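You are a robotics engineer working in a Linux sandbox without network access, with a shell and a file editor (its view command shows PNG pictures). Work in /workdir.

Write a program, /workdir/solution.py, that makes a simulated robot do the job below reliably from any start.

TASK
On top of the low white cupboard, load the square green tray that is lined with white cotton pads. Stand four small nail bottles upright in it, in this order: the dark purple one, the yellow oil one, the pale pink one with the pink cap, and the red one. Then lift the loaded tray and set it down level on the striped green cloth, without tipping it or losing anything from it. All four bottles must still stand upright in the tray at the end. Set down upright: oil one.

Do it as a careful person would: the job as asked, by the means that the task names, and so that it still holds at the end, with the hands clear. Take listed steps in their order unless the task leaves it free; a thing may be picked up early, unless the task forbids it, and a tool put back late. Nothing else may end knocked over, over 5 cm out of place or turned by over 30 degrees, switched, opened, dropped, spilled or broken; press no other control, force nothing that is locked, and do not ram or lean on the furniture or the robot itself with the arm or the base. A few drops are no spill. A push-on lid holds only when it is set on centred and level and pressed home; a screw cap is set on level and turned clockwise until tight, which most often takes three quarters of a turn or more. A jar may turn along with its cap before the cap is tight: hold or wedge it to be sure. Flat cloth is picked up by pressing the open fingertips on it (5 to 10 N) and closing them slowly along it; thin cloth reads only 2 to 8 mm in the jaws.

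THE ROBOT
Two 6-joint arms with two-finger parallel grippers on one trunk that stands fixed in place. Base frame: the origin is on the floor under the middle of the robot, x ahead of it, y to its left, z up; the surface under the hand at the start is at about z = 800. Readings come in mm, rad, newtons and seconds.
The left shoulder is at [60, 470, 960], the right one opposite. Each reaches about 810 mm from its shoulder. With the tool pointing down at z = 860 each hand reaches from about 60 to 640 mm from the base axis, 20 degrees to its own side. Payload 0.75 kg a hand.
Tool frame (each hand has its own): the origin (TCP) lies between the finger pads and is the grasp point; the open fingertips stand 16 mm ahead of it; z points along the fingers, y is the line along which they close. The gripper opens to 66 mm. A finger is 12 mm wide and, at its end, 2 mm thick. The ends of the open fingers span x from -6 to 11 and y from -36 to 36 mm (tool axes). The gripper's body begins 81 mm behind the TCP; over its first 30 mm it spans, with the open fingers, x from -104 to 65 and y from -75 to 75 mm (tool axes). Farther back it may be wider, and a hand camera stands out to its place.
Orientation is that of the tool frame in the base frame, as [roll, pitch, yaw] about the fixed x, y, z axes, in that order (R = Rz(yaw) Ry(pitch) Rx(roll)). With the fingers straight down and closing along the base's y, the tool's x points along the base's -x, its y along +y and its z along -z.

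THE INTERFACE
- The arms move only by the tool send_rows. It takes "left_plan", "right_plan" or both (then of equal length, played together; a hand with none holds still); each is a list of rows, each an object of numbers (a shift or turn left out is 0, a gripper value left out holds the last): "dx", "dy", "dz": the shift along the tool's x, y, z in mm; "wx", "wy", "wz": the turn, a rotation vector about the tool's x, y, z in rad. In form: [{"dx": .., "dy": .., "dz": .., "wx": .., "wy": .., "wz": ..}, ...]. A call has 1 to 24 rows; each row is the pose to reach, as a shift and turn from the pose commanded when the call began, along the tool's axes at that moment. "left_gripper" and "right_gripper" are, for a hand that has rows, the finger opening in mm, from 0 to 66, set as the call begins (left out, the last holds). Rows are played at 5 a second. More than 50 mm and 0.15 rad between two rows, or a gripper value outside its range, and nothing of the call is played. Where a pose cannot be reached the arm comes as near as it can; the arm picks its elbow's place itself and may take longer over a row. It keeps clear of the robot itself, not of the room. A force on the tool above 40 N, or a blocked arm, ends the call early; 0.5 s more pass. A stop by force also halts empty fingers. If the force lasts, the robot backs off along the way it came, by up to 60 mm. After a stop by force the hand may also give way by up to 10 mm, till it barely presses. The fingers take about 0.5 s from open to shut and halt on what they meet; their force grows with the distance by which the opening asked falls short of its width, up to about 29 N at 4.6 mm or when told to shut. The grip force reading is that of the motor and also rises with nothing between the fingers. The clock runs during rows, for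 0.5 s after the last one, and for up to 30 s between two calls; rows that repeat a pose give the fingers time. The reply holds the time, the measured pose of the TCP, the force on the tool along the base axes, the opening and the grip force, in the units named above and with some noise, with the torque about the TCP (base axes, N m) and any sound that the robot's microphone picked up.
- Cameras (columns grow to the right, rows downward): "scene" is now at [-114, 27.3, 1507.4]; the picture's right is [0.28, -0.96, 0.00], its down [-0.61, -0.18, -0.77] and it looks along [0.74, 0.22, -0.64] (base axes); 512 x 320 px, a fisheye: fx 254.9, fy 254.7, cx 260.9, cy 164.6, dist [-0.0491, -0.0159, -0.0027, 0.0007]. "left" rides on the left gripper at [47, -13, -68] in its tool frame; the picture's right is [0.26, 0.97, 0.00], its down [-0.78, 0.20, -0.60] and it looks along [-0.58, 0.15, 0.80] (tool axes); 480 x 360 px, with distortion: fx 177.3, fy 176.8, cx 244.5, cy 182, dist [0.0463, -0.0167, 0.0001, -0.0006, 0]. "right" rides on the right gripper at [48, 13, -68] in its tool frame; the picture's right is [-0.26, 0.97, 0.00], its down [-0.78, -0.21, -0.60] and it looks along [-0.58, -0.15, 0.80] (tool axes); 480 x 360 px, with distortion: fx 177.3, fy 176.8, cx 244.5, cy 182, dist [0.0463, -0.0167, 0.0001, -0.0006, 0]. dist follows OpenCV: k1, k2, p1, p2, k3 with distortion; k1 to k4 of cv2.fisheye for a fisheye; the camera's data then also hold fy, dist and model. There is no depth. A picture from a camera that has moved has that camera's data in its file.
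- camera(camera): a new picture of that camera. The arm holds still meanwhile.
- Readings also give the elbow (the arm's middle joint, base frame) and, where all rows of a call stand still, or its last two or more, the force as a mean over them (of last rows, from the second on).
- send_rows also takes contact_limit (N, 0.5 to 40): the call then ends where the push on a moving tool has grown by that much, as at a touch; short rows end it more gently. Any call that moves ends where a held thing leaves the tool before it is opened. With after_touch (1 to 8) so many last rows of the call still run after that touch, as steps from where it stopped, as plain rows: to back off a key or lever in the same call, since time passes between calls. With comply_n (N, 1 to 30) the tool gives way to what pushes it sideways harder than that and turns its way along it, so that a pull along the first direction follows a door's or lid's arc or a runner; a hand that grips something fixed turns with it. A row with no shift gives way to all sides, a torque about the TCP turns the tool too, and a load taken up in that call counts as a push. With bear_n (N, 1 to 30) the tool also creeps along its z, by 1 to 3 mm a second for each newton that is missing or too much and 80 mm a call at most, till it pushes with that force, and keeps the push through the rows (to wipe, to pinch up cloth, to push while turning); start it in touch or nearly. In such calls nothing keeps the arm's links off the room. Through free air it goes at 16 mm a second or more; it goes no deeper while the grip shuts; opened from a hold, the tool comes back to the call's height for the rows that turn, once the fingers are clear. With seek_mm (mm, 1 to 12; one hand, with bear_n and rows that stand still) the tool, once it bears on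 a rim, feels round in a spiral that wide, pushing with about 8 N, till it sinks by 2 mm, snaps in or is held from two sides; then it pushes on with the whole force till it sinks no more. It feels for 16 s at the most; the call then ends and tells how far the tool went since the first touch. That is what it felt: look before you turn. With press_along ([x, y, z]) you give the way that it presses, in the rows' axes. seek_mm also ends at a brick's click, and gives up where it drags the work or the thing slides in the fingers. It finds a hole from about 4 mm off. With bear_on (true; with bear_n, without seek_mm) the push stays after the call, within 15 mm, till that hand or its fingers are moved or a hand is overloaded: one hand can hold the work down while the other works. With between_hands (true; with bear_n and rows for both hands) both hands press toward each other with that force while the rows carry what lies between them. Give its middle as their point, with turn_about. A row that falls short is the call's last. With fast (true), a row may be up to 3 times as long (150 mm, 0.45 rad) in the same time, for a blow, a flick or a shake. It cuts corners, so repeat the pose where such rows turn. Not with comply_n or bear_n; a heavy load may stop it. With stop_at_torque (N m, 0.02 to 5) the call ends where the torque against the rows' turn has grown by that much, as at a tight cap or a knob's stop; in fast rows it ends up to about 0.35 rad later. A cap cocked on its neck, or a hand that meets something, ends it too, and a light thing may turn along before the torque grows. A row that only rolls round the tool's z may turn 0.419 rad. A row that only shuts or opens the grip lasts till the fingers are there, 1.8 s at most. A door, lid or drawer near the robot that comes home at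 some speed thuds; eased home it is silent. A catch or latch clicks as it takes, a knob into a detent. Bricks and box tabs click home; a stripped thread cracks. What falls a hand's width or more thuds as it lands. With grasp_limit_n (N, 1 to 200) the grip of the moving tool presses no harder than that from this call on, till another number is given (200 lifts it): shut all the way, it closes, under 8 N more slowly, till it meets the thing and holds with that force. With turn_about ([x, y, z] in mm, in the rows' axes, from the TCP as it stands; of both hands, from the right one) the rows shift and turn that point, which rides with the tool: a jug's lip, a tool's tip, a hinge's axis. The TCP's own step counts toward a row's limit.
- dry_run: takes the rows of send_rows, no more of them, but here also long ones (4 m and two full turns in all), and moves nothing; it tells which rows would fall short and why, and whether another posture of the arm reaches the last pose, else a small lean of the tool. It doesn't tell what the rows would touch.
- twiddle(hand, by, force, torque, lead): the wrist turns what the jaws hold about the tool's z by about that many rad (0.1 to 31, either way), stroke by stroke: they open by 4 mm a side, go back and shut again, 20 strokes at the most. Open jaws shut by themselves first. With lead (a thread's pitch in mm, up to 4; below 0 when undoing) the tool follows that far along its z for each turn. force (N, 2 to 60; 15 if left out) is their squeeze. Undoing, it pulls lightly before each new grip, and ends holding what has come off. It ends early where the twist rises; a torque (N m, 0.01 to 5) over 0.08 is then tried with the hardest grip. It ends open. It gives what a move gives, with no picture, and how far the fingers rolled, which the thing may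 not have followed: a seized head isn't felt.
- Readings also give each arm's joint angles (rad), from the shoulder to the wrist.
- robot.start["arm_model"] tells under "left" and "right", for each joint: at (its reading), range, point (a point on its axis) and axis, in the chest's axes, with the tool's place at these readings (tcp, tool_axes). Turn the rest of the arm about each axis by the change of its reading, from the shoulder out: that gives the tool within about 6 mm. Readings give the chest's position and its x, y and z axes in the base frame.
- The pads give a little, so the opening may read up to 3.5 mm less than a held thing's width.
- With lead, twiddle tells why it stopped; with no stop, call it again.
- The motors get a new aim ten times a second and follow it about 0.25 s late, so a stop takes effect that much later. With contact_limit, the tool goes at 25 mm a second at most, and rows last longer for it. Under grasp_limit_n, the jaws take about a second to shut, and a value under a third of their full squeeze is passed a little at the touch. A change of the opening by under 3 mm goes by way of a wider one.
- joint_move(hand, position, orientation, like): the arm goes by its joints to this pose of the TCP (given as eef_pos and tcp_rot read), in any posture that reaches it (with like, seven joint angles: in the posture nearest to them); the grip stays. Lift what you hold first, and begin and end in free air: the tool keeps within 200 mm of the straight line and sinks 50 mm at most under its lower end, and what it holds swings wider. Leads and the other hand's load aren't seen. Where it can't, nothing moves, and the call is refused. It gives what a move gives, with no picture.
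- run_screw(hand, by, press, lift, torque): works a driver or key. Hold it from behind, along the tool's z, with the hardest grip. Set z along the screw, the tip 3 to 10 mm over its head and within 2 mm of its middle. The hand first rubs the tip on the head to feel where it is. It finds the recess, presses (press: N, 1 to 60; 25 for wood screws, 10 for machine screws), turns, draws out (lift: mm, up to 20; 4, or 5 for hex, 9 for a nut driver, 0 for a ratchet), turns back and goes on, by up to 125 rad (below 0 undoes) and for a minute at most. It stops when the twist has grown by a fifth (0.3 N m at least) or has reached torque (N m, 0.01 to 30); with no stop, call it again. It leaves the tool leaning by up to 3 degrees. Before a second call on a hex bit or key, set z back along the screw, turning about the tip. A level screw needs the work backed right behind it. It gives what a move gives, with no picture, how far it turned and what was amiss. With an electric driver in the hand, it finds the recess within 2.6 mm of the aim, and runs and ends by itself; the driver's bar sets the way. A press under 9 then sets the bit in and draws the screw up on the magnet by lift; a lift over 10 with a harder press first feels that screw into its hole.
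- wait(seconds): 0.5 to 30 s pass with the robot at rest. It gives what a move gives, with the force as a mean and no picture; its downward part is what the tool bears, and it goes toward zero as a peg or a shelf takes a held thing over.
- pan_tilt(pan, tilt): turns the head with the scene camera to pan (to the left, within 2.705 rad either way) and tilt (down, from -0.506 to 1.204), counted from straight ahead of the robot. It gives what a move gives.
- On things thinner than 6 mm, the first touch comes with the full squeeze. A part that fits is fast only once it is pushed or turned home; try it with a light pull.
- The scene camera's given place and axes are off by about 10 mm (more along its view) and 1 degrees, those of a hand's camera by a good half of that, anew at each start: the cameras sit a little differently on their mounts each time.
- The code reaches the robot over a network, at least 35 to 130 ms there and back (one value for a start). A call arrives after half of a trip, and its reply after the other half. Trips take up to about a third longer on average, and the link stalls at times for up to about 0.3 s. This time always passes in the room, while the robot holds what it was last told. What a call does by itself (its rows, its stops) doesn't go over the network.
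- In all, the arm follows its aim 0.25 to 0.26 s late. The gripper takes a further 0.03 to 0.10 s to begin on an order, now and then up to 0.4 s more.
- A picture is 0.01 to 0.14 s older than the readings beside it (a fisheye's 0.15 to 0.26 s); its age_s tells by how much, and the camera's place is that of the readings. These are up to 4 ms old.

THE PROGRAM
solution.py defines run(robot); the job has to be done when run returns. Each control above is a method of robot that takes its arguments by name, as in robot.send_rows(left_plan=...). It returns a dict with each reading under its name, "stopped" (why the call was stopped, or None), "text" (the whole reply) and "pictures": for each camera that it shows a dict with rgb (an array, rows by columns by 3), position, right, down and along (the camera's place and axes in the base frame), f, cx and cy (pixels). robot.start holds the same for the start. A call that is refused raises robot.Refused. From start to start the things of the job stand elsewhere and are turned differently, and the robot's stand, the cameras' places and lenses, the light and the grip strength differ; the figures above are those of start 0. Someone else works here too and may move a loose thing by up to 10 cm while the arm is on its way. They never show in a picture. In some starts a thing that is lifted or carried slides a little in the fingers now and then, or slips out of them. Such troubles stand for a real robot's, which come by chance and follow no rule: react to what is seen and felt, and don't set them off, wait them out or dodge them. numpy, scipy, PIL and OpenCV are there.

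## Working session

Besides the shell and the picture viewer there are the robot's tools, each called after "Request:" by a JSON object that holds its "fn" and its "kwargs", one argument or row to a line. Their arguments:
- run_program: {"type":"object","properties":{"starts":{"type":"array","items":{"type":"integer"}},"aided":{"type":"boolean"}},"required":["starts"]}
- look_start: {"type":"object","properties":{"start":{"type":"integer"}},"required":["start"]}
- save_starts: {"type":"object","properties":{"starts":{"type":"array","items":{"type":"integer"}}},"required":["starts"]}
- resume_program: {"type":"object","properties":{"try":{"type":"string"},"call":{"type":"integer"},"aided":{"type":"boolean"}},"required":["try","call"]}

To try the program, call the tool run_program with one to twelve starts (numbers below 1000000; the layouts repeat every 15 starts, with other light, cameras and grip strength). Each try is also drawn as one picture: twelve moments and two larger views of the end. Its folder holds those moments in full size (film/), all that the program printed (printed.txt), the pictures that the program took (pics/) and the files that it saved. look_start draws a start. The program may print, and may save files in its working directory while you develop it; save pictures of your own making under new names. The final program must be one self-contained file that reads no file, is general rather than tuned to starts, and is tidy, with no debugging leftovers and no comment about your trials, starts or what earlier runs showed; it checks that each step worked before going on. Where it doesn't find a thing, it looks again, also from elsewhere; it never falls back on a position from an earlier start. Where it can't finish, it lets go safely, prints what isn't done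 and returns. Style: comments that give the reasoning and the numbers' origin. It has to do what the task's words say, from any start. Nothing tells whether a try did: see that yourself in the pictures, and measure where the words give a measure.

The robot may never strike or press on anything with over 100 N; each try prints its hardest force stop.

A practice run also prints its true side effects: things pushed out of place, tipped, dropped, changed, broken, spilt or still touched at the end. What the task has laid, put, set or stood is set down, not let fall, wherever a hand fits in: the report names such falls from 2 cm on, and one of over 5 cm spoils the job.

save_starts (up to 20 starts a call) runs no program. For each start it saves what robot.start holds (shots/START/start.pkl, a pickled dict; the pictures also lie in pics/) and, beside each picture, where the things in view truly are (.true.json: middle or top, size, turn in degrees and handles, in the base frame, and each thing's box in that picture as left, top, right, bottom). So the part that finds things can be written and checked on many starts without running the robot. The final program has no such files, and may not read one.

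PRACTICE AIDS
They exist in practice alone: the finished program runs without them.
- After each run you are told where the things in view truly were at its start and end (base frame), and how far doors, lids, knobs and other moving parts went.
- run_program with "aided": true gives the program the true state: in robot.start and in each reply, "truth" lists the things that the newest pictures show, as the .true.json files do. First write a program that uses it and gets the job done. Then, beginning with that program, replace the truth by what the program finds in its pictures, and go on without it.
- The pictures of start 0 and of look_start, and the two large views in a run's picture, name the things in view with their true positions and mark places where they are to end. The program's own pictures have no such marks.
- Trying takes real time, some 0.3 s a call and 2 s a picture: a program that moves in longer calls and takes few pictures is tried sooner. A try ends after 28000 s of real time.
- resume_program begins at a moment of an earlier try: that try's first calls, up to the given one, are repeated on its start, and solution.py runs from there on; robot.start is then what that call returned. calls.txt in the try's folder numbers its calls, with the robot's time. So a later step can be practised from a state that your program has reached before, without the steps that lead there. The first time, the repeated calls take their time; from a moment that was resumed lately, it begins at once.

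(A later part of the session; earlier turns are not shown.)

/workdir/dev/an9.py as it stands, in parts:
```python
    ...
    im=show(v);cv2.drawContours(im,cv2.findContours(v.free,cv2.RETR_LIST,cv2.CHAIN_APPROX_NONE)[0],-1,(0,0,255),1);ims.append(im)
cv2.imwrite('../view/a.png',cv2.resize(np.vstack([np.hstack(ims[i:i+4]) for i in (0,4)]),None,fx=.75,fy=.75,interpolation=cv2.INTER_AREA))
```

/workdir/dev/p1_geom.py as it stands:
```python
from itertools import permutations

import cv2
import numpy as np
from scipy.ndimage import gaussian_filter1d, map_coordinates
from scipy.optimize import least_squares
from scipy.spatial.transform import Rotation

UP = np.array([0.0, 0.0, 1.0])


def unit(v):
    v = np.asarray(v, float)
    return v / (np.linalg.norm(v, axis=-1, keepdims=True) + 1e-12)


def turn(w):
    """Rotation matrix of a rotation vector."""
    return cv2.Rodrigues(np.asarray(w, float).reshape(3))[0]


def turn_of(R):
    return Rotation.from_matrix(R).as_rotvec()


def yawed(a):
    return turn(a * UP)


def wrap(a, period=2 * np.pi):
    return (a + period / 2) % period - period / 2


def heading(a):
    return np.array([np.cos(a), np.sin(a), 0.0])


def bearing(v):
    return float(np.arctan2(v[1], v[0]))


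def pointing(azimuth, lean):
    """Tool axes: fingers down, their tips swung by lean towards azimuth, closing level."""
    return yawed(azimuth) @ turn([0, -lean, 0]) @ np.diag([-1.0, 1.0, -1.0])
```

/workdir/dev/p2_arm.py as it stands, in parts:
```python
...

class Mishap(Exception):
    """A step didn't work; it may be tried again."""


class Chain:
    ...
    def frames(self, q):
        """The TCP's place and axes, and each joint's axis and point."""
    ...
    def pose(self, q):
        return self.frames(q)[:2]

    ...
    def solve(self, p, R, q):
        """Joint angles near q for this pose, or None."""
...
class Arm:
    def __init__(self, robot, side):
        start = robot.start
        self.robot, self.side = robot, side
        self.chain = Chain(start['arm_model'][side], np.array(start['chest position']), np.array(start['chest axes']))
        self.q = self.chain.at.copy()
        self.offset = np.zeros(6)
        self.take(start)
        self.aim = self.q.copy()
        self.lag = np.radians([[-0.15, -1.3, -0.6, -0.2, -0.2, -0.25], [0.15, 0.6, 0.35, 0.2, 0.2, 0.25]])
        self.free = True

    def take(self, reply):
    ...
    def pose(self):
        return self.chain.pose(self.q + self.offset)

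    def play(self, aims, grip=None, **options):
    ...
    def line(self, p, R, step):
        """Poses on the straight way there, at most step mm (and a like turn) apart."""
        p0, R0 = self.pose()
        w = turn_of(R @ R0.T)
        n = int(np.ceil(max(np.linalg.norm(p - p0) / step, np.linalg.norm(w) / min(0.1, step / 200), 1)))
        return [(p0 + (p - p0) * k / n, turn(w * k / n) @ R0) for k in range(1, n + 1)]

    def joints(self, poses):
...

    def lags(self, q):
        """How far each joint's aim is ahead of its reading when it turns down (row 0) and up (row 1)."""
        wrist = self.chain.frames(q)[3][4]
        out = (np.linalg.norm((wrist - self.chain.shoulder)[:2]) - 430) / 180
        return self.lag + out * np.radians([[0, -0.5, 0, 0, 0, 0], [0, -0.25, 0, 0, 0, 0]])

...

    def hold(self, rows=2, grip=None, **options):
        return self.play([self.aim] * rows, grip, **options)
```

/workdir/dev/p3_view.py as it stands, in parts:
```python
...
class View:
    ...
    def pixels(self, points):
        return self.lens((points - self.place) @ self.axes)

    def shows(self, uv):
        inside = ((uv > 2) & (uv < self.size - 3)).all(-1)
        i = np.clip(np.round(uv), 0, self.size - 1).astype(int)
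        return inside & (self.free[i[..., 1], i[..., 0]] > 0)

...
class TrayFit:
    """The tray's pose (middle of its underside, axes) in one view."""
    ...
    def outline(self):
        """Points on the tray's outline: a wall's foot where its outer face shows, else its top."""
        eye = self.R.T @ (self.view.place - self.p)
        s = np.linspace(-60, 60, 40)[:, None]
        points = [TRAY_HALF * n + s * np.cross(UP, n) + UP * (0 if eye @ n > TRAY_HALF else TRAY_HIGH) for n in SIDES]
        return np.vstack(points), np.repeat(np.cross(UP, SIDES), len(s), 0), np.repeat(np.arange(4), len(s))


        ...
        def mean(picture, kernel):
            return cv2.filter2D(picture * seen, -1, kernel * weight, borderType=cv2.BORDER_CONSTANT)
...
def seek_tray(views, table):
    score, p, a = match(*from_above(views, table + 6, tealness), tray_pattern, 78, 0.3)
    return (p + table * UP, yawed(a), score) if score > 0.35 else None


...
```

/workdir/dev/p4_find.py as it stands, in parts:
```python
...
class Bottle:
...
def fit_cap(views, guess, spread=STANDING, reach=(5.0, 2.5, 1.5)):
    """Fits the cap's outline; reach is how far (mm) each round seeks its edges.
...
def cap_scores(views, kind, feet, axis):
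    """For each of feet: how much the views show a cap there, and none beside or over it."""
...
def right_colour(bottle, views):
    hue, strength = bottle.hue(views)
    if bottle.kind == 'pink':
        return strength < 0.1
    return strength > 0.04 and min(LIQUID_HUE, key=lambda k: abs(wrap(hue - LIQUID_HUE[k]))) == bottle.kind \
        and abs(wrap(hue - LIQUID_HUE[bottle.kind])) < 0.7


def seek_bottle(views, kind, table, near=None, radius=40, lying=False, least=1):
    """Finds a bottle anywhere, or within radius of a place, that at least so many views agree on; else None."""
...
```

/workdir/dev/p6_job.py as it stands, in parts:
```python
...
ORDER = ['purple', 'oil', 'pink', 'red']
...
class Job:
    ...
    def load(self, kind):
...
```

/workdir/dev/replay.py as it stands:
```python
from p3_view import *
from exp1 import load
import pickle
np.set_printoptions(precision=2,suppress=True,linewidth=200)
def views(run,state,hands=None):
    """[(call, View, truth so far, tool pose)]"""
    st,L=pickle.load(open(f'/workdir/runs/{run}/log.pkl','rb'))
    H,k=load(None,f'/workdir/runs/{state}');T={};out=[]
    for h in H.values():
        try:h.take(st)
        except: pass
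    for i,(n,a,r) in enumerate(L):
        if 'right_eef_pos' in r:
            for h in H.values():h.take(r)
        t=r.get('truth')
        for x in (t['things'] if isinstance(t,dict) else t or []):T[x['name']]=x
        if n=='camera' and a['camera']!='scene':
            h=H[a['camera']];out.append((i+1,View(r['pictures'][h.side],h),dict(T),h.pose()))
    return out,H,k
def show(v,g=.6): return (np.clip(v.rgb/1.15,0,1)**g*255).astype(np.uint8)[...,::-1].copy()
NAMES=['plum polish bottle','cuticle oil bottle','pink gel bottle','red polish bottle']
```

Request:
{"fn": "run_program", "kwargs": {
  "starts": [1],
  "aided": true
}}

```text
start 1: the program ran to its end; ended at 251 s after 157 calls; force stops 1, the hardest at 40 N; side effects: none; picture: runs/012_start1/film.png
truly, at the start (base frame, mm): plum polish bottle middle [545.0, -90.0, 823.0], turned -90.0 degrees; pad tray top [439.0, -11.0, 804.0], turned -11.0 degrees; cuticle oil bottle middle [545.0, 10.0, 823.0], turned -90.0 degrees; pink gel bottle middle [500.0, 100.0, 823.0], turned -90.0 degrees; red polish bottle middle [390.0, 110.0, 823.0], turned -90.0 degrees; cotton pad tray middle [439.0, -11.0, 806.0], turned -11.0 degrees; small terry cloth middle [427.0, -252.0, 803.0], its own corners [[328.0, -148.0, 803.0], [322.0, -346.0, 803.0], [521.0, -352.0, 803.0], [527.0, -155.0, 803.0]], 100% lying open; spray bottle trigger middle [363.0, 310.0, 1025.0], turned to -0.0 degrees (shut 0.0, open 20.0); red polish brush middle [390.0, 110.0, 841.0], turned -90.0 degrees; spray bottle middle [400.0, 310.0, 935.0], turned 0.0 degrees; pink gel brush middle [500.0, 100.0, 841.0], turned -90.0 degrees; cotton pad middle [419.0, 28.0, 802.0], its own corners [[387.0, 6.0, 802.0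], [437.0, 0.0, 802.0], [450.0, 49.0, 802.0], [400.0, 55.0, 802.0]], 100% lying open; cotton pad middle [408.0, -32.0, 802.0], its own corners [[375.0, -50.0, 802.0], [423.0, -61.0, 802.0], [442.0, -14.0, 802.0], [392.0, -3.0, 802.0]], 100% lying open; cotton pad middle [478.0, 17.0, 802.0], its own corners [[447.0, -7.0, 802.0], [497.0, -10.0, 802.0], [508.0, 40.0, 802.0], [458.0, 43.0, 802.0]], 100% lying open; cuticle oil brush middle [545.0, 10.0, 841.0], turned -90.0 degrees; cotton pad middle [467.0, -42.0, 802.0], its own corners [[434.0, -63.0, 802.0], [484.0, -71.0, 802.0], [500.0, -23.0, 802.0], [450.0, -14.0, 802.0]], 100% lying open
truly, at the end (base frame, mm): plum polish bottle middle [424.0, -270.0, 831.0], turned -54.0 degrees; pad tray top [428.0, -247.0, 809.0], turned 0.0 degrees; cuticle oil bottle middle [474.0, -260.0, 830.0], turned -63.0 degrees; pink gel bottle middle [463.0, -208.0, 831.0], turned -41.0 degrees; red polish bottle middle [398.0, -206.0, 831.0], turned -72.0 degrees; cotton pad tray middle [428.0, -247.0, 811.0], turned 0.0 degrees; small terry cloth middle [428.0, -252.0, 803.0], its own corners [[328.0, -149.0, 803.0], [323.0, -346.0, 803.0], [522.0, -352.0, 803.0], [527.0, -155.0, 803.0]], 100% lying open; red polish brush middle [398.0, -207.0, 848.0], turned -72.0 degrees; pink gel brush middle [463.0, -208.0, 848.0], turned -41.0 degrees; hand cream tube middle [620.0, -50.0, 865.0], turned 90.0 degrees; cotton pad middle [401.0, -212.0, 807.0], its own corners [[375.0, -240.0, 807.0], [425.0, -235.0, 807.0], [428.0, -185.0, 807.0], [377.0, -189.0, 807.0]], 100% lying open; plum polish brush middle [424.0, -270.0, 848.0], turned -54.0 degrees; cuticle oil brush middle [474.0, -260.0, 848.0], turned -63.0 degrees; cotton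 pad middle [461.0, -211.0, 807.0], its own corners [[435.0, -240.0, 807.0], [485.0, -234.0, 807.0], [486.0, -184.0, 808.0], [436.0, -189.0, 807.0]], 100% lying open; hand cream cap middle [620.0, -50.0, 806.0], turned 90.0 degrees; spray bottle trigger middle [363.0, 310.0, 1025.0], turned to -0.0 degrees (shut 0.0, open 20.0)
truly, parts that move: spray bottle trigger turns from 0 (shut) to 20 (open) degrees: -0 at the start, -0 to -0 on the way, -0 at the end; body lotion pump bottle pump slides from 0 (shut) to 13 (open) mm: -0 at the start, -0 to -0 on the way, -0 at the end
Mishap('the right arm was stopped: stopped in row 12 (right hand): the force on the tool passed its limit at 40 N (the readings are from after the stop) (hand on the other arm); the commanded pose is now the measured one')
```

```bash
cd /workdir; cat runs/012_start1/trace.txt
```

```text
40 50s get_ready miss 0.6 14 tray (-1.0,-0.1,7.8) cloth (-1.0,0.0,7.8) (0.1,-0.8,6.6) (0.8,-0.1,7.0) (-1.3,1.2,8.5) (-1.1,1.4,6.9) (0.6,-0.8,0.2,-1.7,0.3,-0.2)
44 83s find_bottle purple (545.2,-90.6,806.1) 0.0 true (545.0,-90.0,800.0) tilt 0 yaw -90.0
49 90s pick purple tool (24.2,-0.0,67.0) err (-0.8,-0.9,6.8) tilt 0.1 true (545.0,-90.0,800.0) tilt 1 yaw -90.0 w 17.1
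51 92s in_hand purple tool (25.9,-0.6,65.8) err (-2.7,-2.2,7.1) tilt 2.2 true (545.0,-91.0,812.0) tilt 1 yaw -90.0 w 17.1
54 98s in_hand purple tool (25.9,0.2,66.1) err (-2.6,-2.0,7.2) tilt 0.8 true (400.0,-17.0,815.0) tilt 1 yaw -75.0 w 17.1
60 107s let_go purple seen-spot (1.2,0.3,-1.1) err (-0.9,-0.4,6.7) true (399.0,-18.0,802.0) tilt 0 yaw -74.0
65 114s pick oil tool (40.2,0.0,61.0) err (-1.7,-1.8,7.0) tilt 0.1 true (546.0,10.0,801.0) tilt 2 yaw -90.0 w 16.7
67 116s in_hand oil tool (38.2,-0.0,61.3) err (-0.4,-1.0,8.4) tilt 1.0 true (544.0,9.0,810.0) tilt 2 yaw -90.0 w 16.7
70 120s in_hand oil tool (38.9,1.1,61.0) err (-2.1,-1.6,7.2) tilt 1.3 true (443.0,-23.0,816.0) tilt 2 yaw -85.0 w 16.7
75 128s let_go oil seen-spot (1.8,1.1,-1.8) err (0.1,-0.1,6.1) true (444.0,-21.0,802.0) tilt 0 yaw -85.0
79 133s find_bottle pink (498.3,99.9,808.8) 0.1 true (500.0,100.0,800.0) tilt 0 yaw -90.0
86 142s pick pink tool (46.6,0.0,54.3) err (-0.7,0.2,7.6) tilt 0.2 true (500.0,99.0,800.0) tilt 1 yaw -90.0 w 17.1
88 144s in_hand pink tool (46.6,0.0,54.3) err (-0.5,-0.1,7.5) tilt 0.7 true (499.0,97.0,811.0) tilt 1 yaw -90.0 w 17.1
91 148s in_hand pink tool (46.9,-0.0,54.3) err (-0.8,0.4,6.3) tilt 0.6 true (445.0,29.0,815.0) tilt 2 yaw -60.0 w 17.1
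96 155s let_go pink seen-spot (1.1,-0.7,-0.7) err (-0.7,0.8,7.1) true (446.0,28.0,802.0) tilt 0 yaw -61.0
108 169s pick red tool (35.1,0.0,63.3) err (-1.0,-1.7,7.7) tilt 0.2 true (390.0,110.0,801.0) tilt 1 yaw -90.0 w 16.7
110 172s in_hand red tool (34.7,0.2,62.4) err (-1.2,-1.6,8.7) tilt 0.3 true (391.0,110.0,815.0) tilt 1 yaw -90.0 w 16.7
113 175s in_hand red tool (35.2,0.7,61.7) err (-2.0,-1.8,8.6) tilt 1.1 true (384.0,50.0,817.0) tilt 1 yaw -93.0 w 16.7
118 183s let_go red seen-spot (2.1,1.3,-1.4) err (-0.6,0.3,6.4) true (386.0,50.0,802.0) tilt 0 yaw -92.0
120 187s find_cloth (2.0,0.0,7.8)
122 191s find_tray (-1.6,0.5,7.8) true (400.0,1.0,800.0) tilt 0 yaw -19.0
134 212s pinch (380.8,-58.1,830.6) 0.4
137 215s tray_in_hand (379.5,-58.3,856.3) 0.4 true (399.0,3.0,820.0) tilt 5 yaw -20.0 [5, 5, 5, 5]
143 222s tray_in_hand (430.6,-312.0,857.6) 0.8 true (429.0,-248.0,824.0) tilt 5 yaw 0.0 [5, 5, 5, 5]
146 229s tray_in_hand (430.9,-311.4,831.4) 0.4 true (428.0,-247.0,805.0) tilt 1 yaw 0.0 [1, 1, 1, 2]
157 find_tray MISHAP the right arm was stopped: stopped in row 12 (right hand): the force on the tool passed its limit at 40 N (the readings are from after the stop) (hand on the other arm); the commanded pose is now the measured one
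Traceback (most recent call last):
  File "/workdir/dev/tracer.py", line 35, in run
    try: job.do()
         ~~~~~~^^
  File "/workdir/dev/p6_job.py", line 304, in do
    self.carry_tray()
    ~~~~~~~~~~~~~~~^^
  File "/workdir/dev/p6_job.py", line 290, in carry_tray
    self.find_tray()
    ~~~~~~~~~~~~~~^^
  File "/workdir/dev/tracer.py", line 20, in g
    try:r=m(*a,**k)
          ~^^^^^^^^
  File "/workdir/dev/p6_job.py", line 64, in find_tray
    tray = self.fit_tray(self.look_at(target, 170 if target is self.tray[0] else 260, 15, swing))
                         ~~~~~~~~~~~~^^^^^^^^^^^^^^^^^^^^^^^^^^^^^^^^^^^^^^^^^^^^^^^^^^^^^^^^^^^
  File "/workdir/dev/p6_job.py", line 34, in look_at
    hand.move(p, R, grip=66)
    ~~~~~~~~~^^^^^^^^^^^^^^^
  File "/workdir/dev/p2_arm.py", line 151, in move
    self.follow(self.line(p, R, step), grip, **options)
    ~~~~~~~~~~~^^^^^^^^^^^^^^^^^^^^^^^^^^^^^^^^^^^^^^^^
  File "/workdir/dev/p2_arm.py", line 142, in follow
    raise Mishap('the %s arm was stopped: %s' % (self.side, self.reply['stopped']))
p2_arm.Mishap: the right arm was stopped: stopped in row 12 (right hand): the force on the tool passed its limit at 40 N (the readings are from after the stop) (hand on the other arm); the commanded pose is now the measured one

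STOP 157 stopped in row 12 (right hand): the force on the tool passed its limit at 40 N (the readings are from after the stop) (hand on the other arm); the com
```

```bash
cd /workdir/dev
cat > lags.py <<'EOF'
from p3_view import *
import pickle,sys
np.set_printoptions(precision=2,suppress=True,linewidth=200)
def rows(run):
    st,L=pickle.load(open(f'../runs/{run}/log.pkl','rb'))
    class Rb:pass
    rb=Rb();rb.start=st;a=Arm(rb,'right');aim=a.q.copy()
    for i,(n,k,r) in enumerate(L):
        if n!='send_rows' or 'right_plan' not in k:
            if 'right_eef_pos' in r:a.take(r)
            continue
        p0,R0=a.chain.pose(aim);q=aim;A=[]
        for row in k['right_plan']:
            v=np.array([row[x] for x in('dx','dy','dz','wx','wy','wz')]);q=a.chain.solve(p0+R0@v[:3],R0@turn(v[3:]),q);A.append(q)
        q0=a.q;a.take(r);aim=a.q.copy() if r['stopped'] else q
        yield i+1,a,q0,np.array(A),r
if __name__=='__main__':
  for i,a,q0,A,r in rows(sys.argv[1]):
    if len(A)>4 and int(sys.argv[2])<=i<=int(sys.argv[3]):
        wr=a.chain.frames(a.q)[3][4]
        print(i,len(A),'reach %.0f'%np.linalg.norm((wr-a.chain.shoulder)[:2]),'moved',np.degrees(a.q-q0)[[0,1,2,4]],'lag',np.degrees(A[-2]-a.q)[[0,1,2,4]],'relax',np.degrees(A[-1]-a.q)[[1,2]],a.read_p,a.width)
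EOF
python lags.py 012_start1 40 76; python lags.py 012_start1 123 146
```

```text
41 15 reach 527 moved [  7.73  70.18 -70.17  12.51] lag [-0.03  0.79 -0.33 -0.26] relax [-0.24  0.05] [ 522.8 -107.1  923.3] 46.0
43 8 reach 412 moved [ -0.17 -25.65  31.13 -17.11] lag [-0.07 -1.8   0.66 -0.42] relax [-0.79  0.31] [ 462.3 -157.1  991.6] 66.1
45 8 reach 529 moved [  0.05  26.41 -31.56  17.13] lag [-0.01  0.18  0.09 -0.35] relax [-0.95  0.49] [ 524.5 -107.3  918.2] 46.0
47 9 reach 557 moved [ 0.02  9.43 -8.15 -1.39] lag [-0.03  0.11  0.03 -0.48] relax [-1.    0.38] [547.2 -90.2 870.8] 46.0
50 8 reach 559 moved [ 0.01 -0.16 -2.05  2.73] lag [-0.05 -2.51 -0.34  0.17] relax [-1.44 -0.05] [547.  -90.2 882.4] 17.1
53 21 reach 501 moved [ 15.26 -13.44  24.14 -12.59] lag [ 0.09 -2.22  0.46 -0.26] relax [-1.18  0.16] [400.3 -17.  886.7] 17.1
55 5 reach 501 moved [ 0.3   0.15  0.27 -0.52] lag [ 0.16  0.28  0.68 -0.71] relax [-0.75  0.39] [400.6 -17.1 884.1] 17.1
56 5 reach 500 moved [ 0.17 -0.    0.54 -0.65] lag [-0.01 -1.78  0.15 -0.06] relax [-0.75 -0.14] [398.7 -16.4 881.6] 17.1
57 7 reach 501 moved [-0.03  0.67  0.29 -0.62] lag [-0.06  0.32  0.64 -0.93] relax [-0.71  0.34] [398.8 -17.  873.9] 17.1
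59 8 reach 472 moved [ 0.03 -8.45  5.81  2.65] lag [-0.04 -1.88  0.32 -0.08] relax [-0.87  0.02] [382.5 -39.5 917.4] 31.9
61 9 reach 542 moved [ -9.14  16.13 -24.14  -6.1 ] lag [-0.12  0.1   0.15 -0.71] relax [-1.    0.44] [525.9 -13.7 918.2] 46.0
63 9 reach 570 moved [ -0.    10.03 -10.06  -0.08] lag [ 0.    0.24  0.18 -0.54] relax [-0.84  0.41] [545.6   6.1 872.8] 46.0
66 8 reach 571 moved [ 0.02 -0.19 -1.81  2.85] lag [-0.06 -2.68 -0.2  -0.16] relax [-1.58 -0.01] [544.7   5.6 882.9] 16.7
69 15 reach 484 moved [  5.05 -20.44  36.21 -14.55] lag [ 0.04 -1.84 -0.09 -0.17] relax [-0.81 -0.28] [444.2 -25.1 889. ] 16.7
71 5 reach 482 moved [ 0.31  0.22  0.97 -2.36] lag [ 0.03  0.28  0.48 -0.44] relax [-0.75  0.29] [445.1 -23.6 884.8] 16.7
72 7 reach 481 moved [ 0.01  0.65  0.68 -1.5 ] lag [-0.06  0.48  0.41 -0.4 ] relax [-0.55  0.22] [445.  -23.6 876.5] 16.7
74 8 reach 452 moved [-0.02 -8.77  5.45  3.44] lag [ 0.1  -1.77  0.6  -0.63] relax [-0.76  0.4 ] [426.2 -45.8 921.8] 31.9
76 9 reach 544 moved [  2.36  20.43 -29.56  -3.47] lag [ 0.13  0.28 -0.12 -0.43] relax [-0.82  0.11] [481.2  71.2 917. ] 46.0
125 17 reach 520 moved [-2.26  6.7  -4.67 11.62] lag [-0.14  0.27 -0.13  0.01] relax [-0.91  0.11] [379.6 -56.8 924.9] 12.5
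127 13 reach 518 moved [ -0.12   4.59   8.58 -13.37] lag [ 0.03  0.67  0.07 -0.13] relax [-0.51 -0.17] [379.8 -58.6 840. ] 12.5
128 5 reach 518 moved [ 0.02  0.26 -0.17  0.24] lag [ 0.02  0.51 -0.23 -0.09] relax [-0.72 -0.03] [379.7 -59.1 838.5] 12.5
130 8 reach 519 moved [-0.04  1.29  0.56 -2.4 ] lag [ 0.06  0.76  0.56 -0.33] relax [-0.5   0.35] [381.  -57.1 824.2] 12.5
131 6 reach 518 moved [-0.   -0.03  0.1  -0.08] lag [ 0.06  0.89  0.55 -0.15] relax [-0.42  0.29] [380.9 -57.3 824. ] 12.5
132 6 reach 518 moved [ 0.02 -0.02  0.03  0.  ] lag [ 0.04  1.01  0.58 -0.05] relax [-0.35  0.29] [381.  -57.6 824. ] 12.5
133 6 reach 519 moved [-0.02  0.04 -0.08  0.15] lag [ 0.06  1.07  0.71 -0.3 ] relax [-0.33  0.4 ] [381.1 -57.9 824. ] 12.5
134 5 reach 519 moved [ 0.02 -0.01 -0.01  0.03] lag [ 0.04 -0.32  0.41 -0.33] relax [-0.32  0.41] [381.  -57.8 824.2] 0.4
135 10 reach 520 moved [ 0.14 -1.85 -1.84  4.22] lag [-0.13 -2.59 -0.17 -0.14] relax [-1.12  0.18] [379.7 -57.7 849.9] 0.4
138 24 reach 412 moved [-24.54 -18.97  32.76 -13.36] lag [ 1.14 -1.57 -0.4   0.05] relax [-2.01  0.3 ] [ 422.9 -274.2  852.7] 0.8
139 7 reach 404 moved [-5.24 -1.18  1.9  -0.45] lag [-0.29 -2.25  0.58 -0.33] relax [-0.86  0.23] [ 431.3 -310.9  852.9] 0.8
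144 11 reach 404 moved [-0.11  2.9   1.34 -4.41] lag [-0.14  0.8   0.79 -0.74] relax [-0.59  0.44] [ 431.4 -310.7  826.7] 0.4
```

```bash
cd /workdir/dev; cat > showrun.py <<'EOF'
from replay import *
import sys
run=sys.argv[1];want=[int(x) for x in sys.argv[2].split(',')];cols=int(sys.argv[3]);sc=float(sys.argv[4]) if len(sys.argv)>4 else 1
st,L=pickle.load(open(f'/workdir/runs/{run}/log.pkl','rb'));ims=[]
for c in want:
    while L[c-1][0]!='camera':c+=1
    n,a,r=L[c-1];im=show(View(r['pictures'][a['camera']]));im=cv2.resize(im,(int(480*sc),int(360*sc)),interpolation=cv2.INTER_AREA);cv2.putText(im,f'{c} {a["camera"]}',(3,14),0,.5,(0,0,255),1);ims.append(im)
while len(ims)%cols:ims.append(ims[0]*0)
cv2.imwrite('/workdir/view/a.png',np.vstack([np.hstack(ims[i:i+cols]) for i in range(0,len(ims),cols)]))
EOF
python showrun.py 012_start1 42,44,126,129,136,137,142,148,150 3
```

```text
(no output)
```

View /workdir/view/a.png

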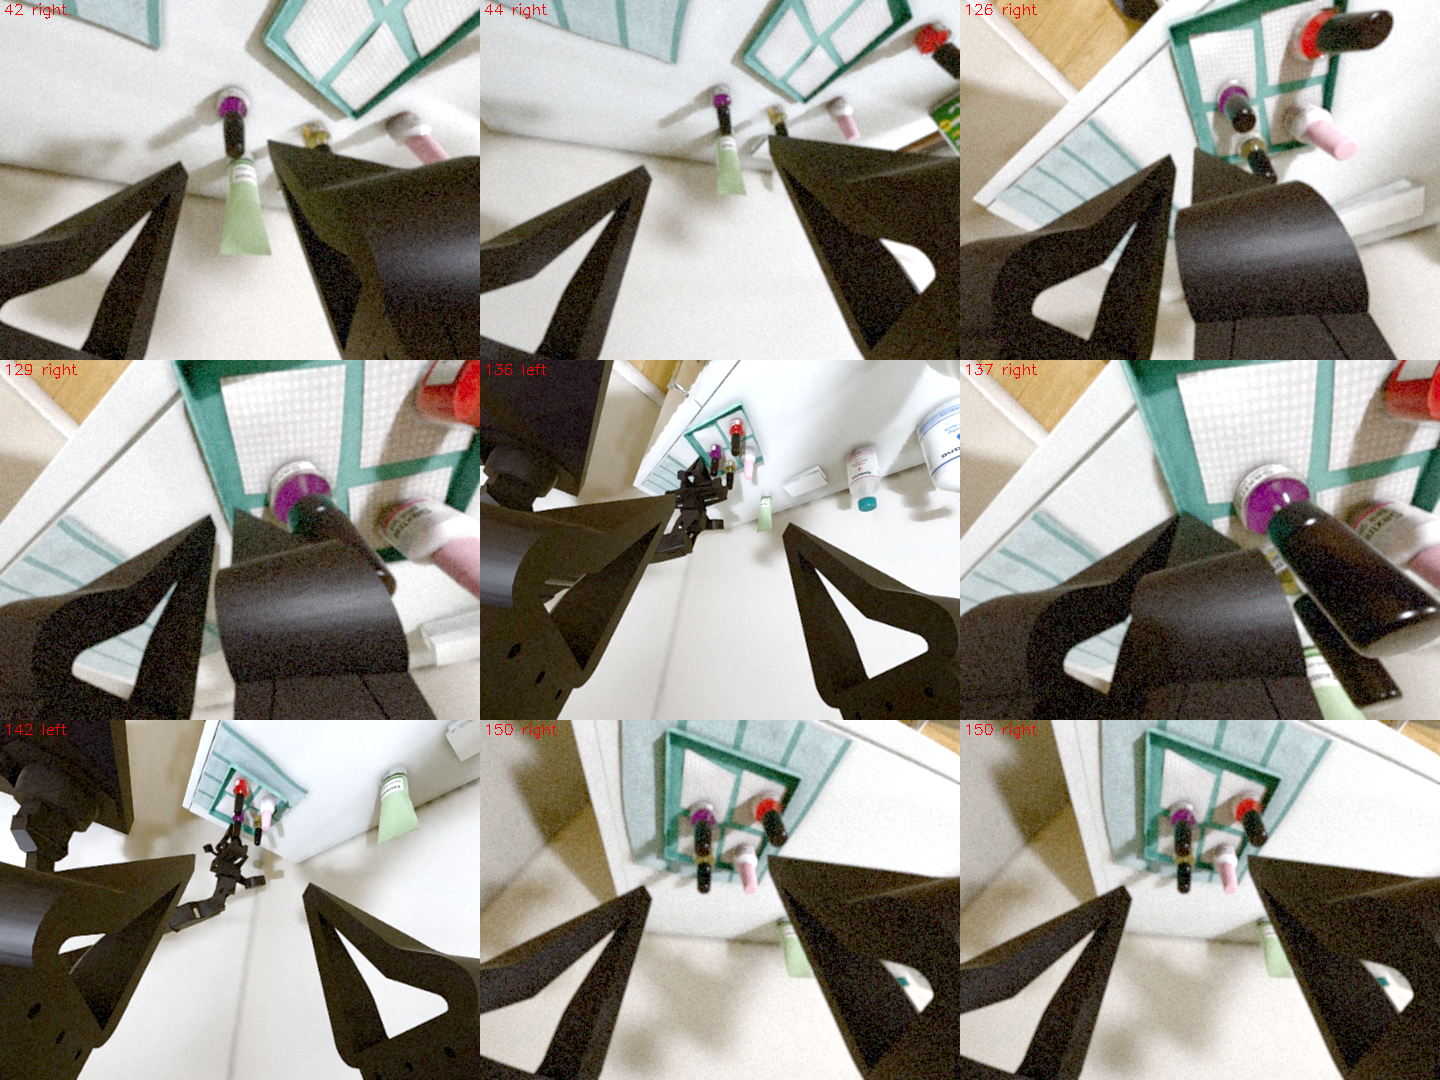

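```bash
cd /workdir/dev; cat > an12.py <<'EOF'
from replay import *
from p6_job import *
V,H,k=views('012_start1','012_start1/state.pkl');z=k['table'];last=None
for i,v,T,_ in V:
    c=T['cotton pad tray']['centre'],T['cotton pad tray']['yaw']
    if c!=last:print(i,v.hand.side,c);last=c
for i,v,T,_ in V:
    for c,kind,n in((42,'purple',0),(77,'pink',2),(98,'red',3),(100,'red',3),(102,'red',3)):
        if i==c:
            f=np.r_[T[NAMES[n]]['centre'][:2],z];b=Bottle(kind,f)
            xs=np.arange(-12,13,3.);feet=f+np.stack(np.meshgrid(xs,xs,[0],indexing='ij'),-1)[:,:,0]
            print(i,kind,cap_scores([v],kind,feet,UP).max(),b.hue([v]),right_colour(b,[v]),len(fit_cap([v],b)[1]),v.shows(v.pixels(b.outline(v.place)[0]))*1)
for i,v,T,_ in V:
    if v.hand.side=='left' and 45<i<115:
        t=T['cotton pad tray'];f=TrayFit(v,np.r_[t['centre'][:2],z],yawed(np.radians(t['yaw'])));print(i,f.good,f.counts,f.expected,f.p,seek_tray([v],z))
EOF
python an12.py; python showrun.py 012_start1 52,68,77,90 4 .8
```

```text
4 right ([439.0, -11.0, 806.0], -11.0)
54 right ([410.0, 5.0, 806.0], -19.0)
70 right ([402.0, 6.0, 806.0], -18.0)
91 right ([400.0, 1.0, 806.0], -19.0)
136 left ([399.0, 3.0, 826.0], -20.0)
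141 left ([429.0, -248.0, 830.0], 0.0)
145 left ([428.0, -247.0, 811.0], 0.0)
42 purple 0.58525145 (np.float64(0.635069492235416), np.float64(0.3839811611158219)) True 1 [1 1 1 1 1 1 1 1 1 1 1 1 1 1 1 1 1 1 1 1 1 1 1 1 1 1 1 1]
77 pink 0.5054647 (np.float64(1.248353077188417), np.float64(0.015672680143427493)) True 1 [1 1 1 1 1 1 1 1 1 1 1 1 1 1 1 1 1 1 1 1 1 1 1 1 1 1 1 1]
98 red 0.61360675 (np.float64(-0.027472401107159577), np.float64(0.6143107365481553)) True 1 [1 1 1 1 1 1 1 1 1 1 1 1 1 1 1 1 1 1 1 1 1 1 1 1 1 1 1 1]
100 red 0.6143572 (np.float64(-0.04003144899971154), np.float64(0.6402057015708255)) True 1 [1 1 1 1 1 1 1 1 1 1 1 1 1 1 1 1 1 1 1 1 1 1 1 1 1 1 1 1]
102 red 0.6259472 (np.float64(-0.04023991969664499), np.float64(0.6182505484918482)) True 1 [1 1 1 1 1 1 1 1 1 1 1 1 1 1 1 1 1 1 1 1 1 1 1 1 1 1 1 1]
52 True [40 40 40 40] 160 [439.32 -12.17 805.99] (array([438.  ,  -9.  , 807.81]), array([[ 0.17, -0.98,  0.  ],
       [ 0.98,  0.17,  0.  ],
       [ 0.  ,  0.  ,  1.  ]]), np.float32(0.71327204))
68 True [40 28 40 28] 160 [410.1    4.49 805.64] (array([411.  ,   9.  , 807.81]), array([[ 0.34, -0.94,  0.  ],
       [ 0.94,  0.34,  0.  ],
       [ 0.  ,  0.  ,  1.  ]]), np.float32(0.6573085))
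89 True [29 27 35 28] 154 [402.73   4.91 805.32] (array([402.  ,   9.  , 807.81]), array([[ 0.34, -0.94,  0.  ],
       [ 0.94,  0.34,  0.  ],
       [ 0.  ,  0.  ,  1.  ]]), np.float32(0.6323558))
111 False [ 0 17 37 15] 157 [399.82   0.95 806.93] (array([342.  ,  24.  , 807.81]), array([[ 0.34, -0.94,  0.  ],
       [ 0.94,  0.34,  0.  ],
       [ 0.  ,  0.  ,  1.  ]]), np.float32(0.38931793))
```

View /workdir/view/a.png

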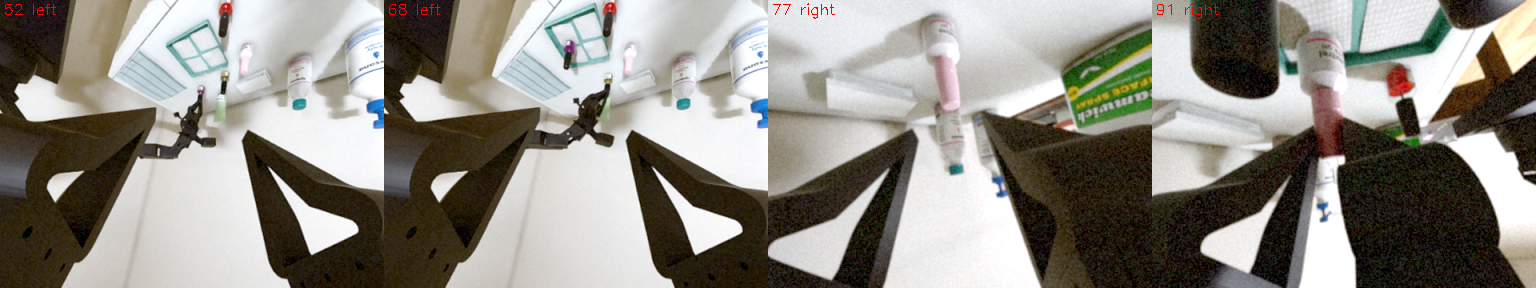

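```bash
cd /workdir/dev; python - <<'EOF'
p='p2_arm.py';s=open(p).read()
s=s.replace("""        self.lag = np.radians([[-0.15, -1.3, -0.6, -0.2, -0.2, -0.25], [0.15, 0.6, 0.35, 0.2, 0.2, 0.25]])
        self.free = True
""","""        self.lag, self.lag_doubt = LAG.copy(), LAG_SPREAD[:, :, None] ** 2 * np.eye(4)
""")
s=s.replace("""class Mishap""","""LAG = np.radians([[0, 0, 0.1, 0], [-0.7, -0.25, 1.1, 0.12], [0.05, 0, 0.35, 0], [0, 0, 0.2, 0], [-0.15, 0, 0.2, 0], [0, 0, 0.25, 0]])
LAG_SPREAD = np.radians(np.outer([0.05, 0.3, 0.2, 0.15, 0.15, 0.15], [1, 0.4, 0.8, 0.25]))
LAG_NOISE = np.radians(0.22)


class Mishap""")
a=s.index("    def lags(self");b=s.index("    def hold(self")
s=s[:a]+'''    def lag_terms(self, q, way):
        wrist = self.chain.frames(q)[3][4]
        out = np.full(6, (np.linalg.norm((wrist - self.chain.shoulder)[:2]) - 500) / 100)
        return np.stack([np.ones(6), out, way, way * out], 1)

    def lead(self, q, way):
        return (self.lag * self.lag_terms(q, way)).sum(1)

    def learn(self, q, way, lag, joints):
        terms = self.lag_terms(q, way)
        for j in joints:
            gain = self.lag_doubt[j] @ terms[j]
            gain /= terms[j] @ gain + LAG_NOISE ** 2
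            self.lag[j] += gain * np.clip(lag[j] - self.lag[j] @ terms[j], -0.015, 0.015)
            self.lag_doubt[j] -= np.outer(gain, terms[j] @ self.lag_doubt[j])

    def follow(self, poses, grip=None, free=True, again=None, **options):
        path = self.joints(poses)
        aims, before, first = [], self.q, self.q
        way = np.zeros(6)
        for q in path:
            way = np.where(np.abs(q - before) > np.radians(0.03), np.sign(q - before), way)
            if not aims:
                aims.append(before + self.lead(before, 0.85 * way))
            aims.append(q + self.lead(q, way))
            before = q
        if again is not None:
            aims[-1] += 0.8 * again * (again * way > 0)
        last = aims[-1]
        aims += [last, last, path[-1] + self.lead(path[-1], 0 * way)]
        while aims:
            part, aims = aims[:24], aims[24:]
            if self.play(part, grip, **options)['stopped']:
                raise Mishap('the %s arm was stopped: %s' % (self.side, self.reply['stopped']))
            grip = None
        if free:
            self.learn(self.q, way, last - self.q, np.flatnonzero((self.q - first) * way > np.radians(0.15)))
        short = last - self.q - self.lead(self.q, way)
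        return short * (short * way > 0)

    def move(self, p, R=None, step=30.0, within=None, grip=None, free=True, way=None, **options):
        p = np.asarray(p, float)
        R = self.pose()[1] if R is None else R
        short = self.follow(way or self.line(p, R, step), grip, free, **options)
        for _ in range(3):
            if within is None or np.linalg.norm(self.pose()[0] - p) < within:
                break
            short = self.follow(self.line(p, R, step), None, free, short, **options)

'''+s[b:]
open(p,'w').write(s)
EOF
cat > an13.py <<'EOF'
from lags import *
for run in('009_start0','012_start1'):
    E=[]
    for i,a,q0,A,r in rows(run):
        if len(A)<5 or r['stopped'] or np.abs(A[-1]-A[-2]).max()<1e-4 or (run[2]=='2' and i>129):continue
        d=a.q-q0;way=np.sign(A[-2]-A[-1]);ok=d*way>np.radians(.15);lag=A[-2]-a.q
        E.append(np.where(ok,np.degrees(lag-a.lead(a.q,way)),np.nan));a.learn(a.q,way,lag,np.flatnonzero(ok))
    E=np.array(E);print(run,np.sqrt(np.nanmean(E[10:]**2,0)),np.nanmax(np.abs(E[10:]),0));print(np.degrees(a.lag).T)
EOF
python an13.py
cat > an14.py <<'EOF'
from replay import *
from p6_job import *
import sys
for run,stt in(('012_start1','012_start1/state.pkl'),('009_start0','009_start0/s1.pkl')):
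    V,H,k=views(run,stt);z=k.get('table',k.get('z'));out=[];n=0
    for i,v,T,_ in V:
        if v.width<30:continue
        for kind,name in zip(ORDER,NAMES):
            if name not in T or T[name]['centre'][2]>826:continue
            f=np.array(T[name]['centre'])+[0,0,z-823];b=Bottle(kind,f)
            if v.shows(v.pixels(b.outline(v.place)[0])).mean()<.95 or not v.shows(v.pixels(f+15*UP)) or np.linalg.norm(v.place-f)>260:continue
            r=seek_bottle([v],kind,z,f+[7,5,0]);n+=1
            if r is None or np.linalg.norm(r.foot-f)>5:out.append((i,kind,r and np.round(r.foot-f).tolist()))
    print(run,n,out)
EOF
python an14.py
```

```text
009_start0 [0.16 0.52 0.64 0.58 0.51 0.47] [0.27 1.17 2.46 1.37 1.38 1.3 ]
[[ 0.01 -0.46  0.23  0.1  -0.17 -0.09]
 [-0.01 -0.45  0.34  0.04 -0.21 -0.05]
 [ 0.07  1.16  0.47  0.06  0.4   0.1 ]
 [ 0.    0.05  0.   -0.03  0.03  0.01]]
012_start1 [0.11 0.22 0.29 0.35 0.21 0.34] [0.27 0.55 0.88 0.91 0.59 0.94]
[[-0.03 -0.89  0.07  0.16 -0.22 -0.11]
 [-0.   -0.38  0.11  0.08 -0.07 -0.03]
 [ 0.1   1.29  0.28  0.03  0.15  0.06]
 [ 0.    0.16 -0.06  0.02 -0.02  0.01]]
012_start1 28 [(48, 'purple', None), (62, 'pink', [-6.0, -11.0, -0.0]), (77, 'pink', [-10.0, -8.0, -0.0]), (96, 'pink', [-4.0, -7.0, -3.0]), (96, 'red', [-1.0, -6.0, -1.0]), (118, 'purple', None)]
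009_start0 17 [(28, 'red', [-5.0, 1.0, -1.0]), (56, 'purple', None), (60, 'pink', [-3.0, -8.0, -2.0]), (80, 'purple', None), (102, 'purple', None), (106, 'red', None), (122, 'purple', [3.0, 4.0, -2.0]), (122, 'red', None)]
```

```bash
cd /workdir/dev; cat > an15.py <<'EOF'
from replay import *
from p6_job import *
ims=[]
for run,stt,cases in(('012_start1','012_start1/state.pkl',[(42,0),(48,0),(62,2),(77,2),(96,2),(98,3),(118,0)]),('009_start0','009_start0/s1.pkl',[(56,0),(60,2),(102,0),(106,3),(122,3)])):
    V,H,k=views(run,stt);z=k.get('table',k.get('z'))
    for i,v,T,_ in V:
        for c,n in cases:
            if c!=i:continue
            kind=ORDER[n];f=np.array(T[NAMES[n]]['centre'])+[0,0,z-823];b=Bottle(kind,f)
            r=seek_bottle([v],kind,z,f+[7,5,0]);r2,ag=fit_cap([v],b)
            u=v.pixels(f+45*UP);s=150/np.linalg.norm(v.pixels(f)-v.pixels(f+90*UP)).clip(45,200)*1.5
            M=np.array([[s,0,130-s*u[0]],[0,s,150-s*u[1]]])
            im=cv2.warpAffine(show(v),M,(260,300),flags=cv2.INTER_CUBIC)
            for bb,col in((r,(0,0,255)),(r2,(0,255,0))):
                if bb:
                    for q in v.pixels(bb.outline(v.place)[0]):cv2.circle(im,tuple(np.round(M@np.r_[q,1]).astype(int).tolist()),1,col,-1)
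            cv2.putText(im,f'{i} {kind} {len(ag)} {np.round(r2.foot-f)}',(2,12),0,.45,(255,0,0));ims.append(im)
cv2.imwrite('../view/a.png',np.vstack([np.hstack(ims[i:i+6]) for i in (0,6)]))
EOF
python an15.py
```

```text
(no output)
```

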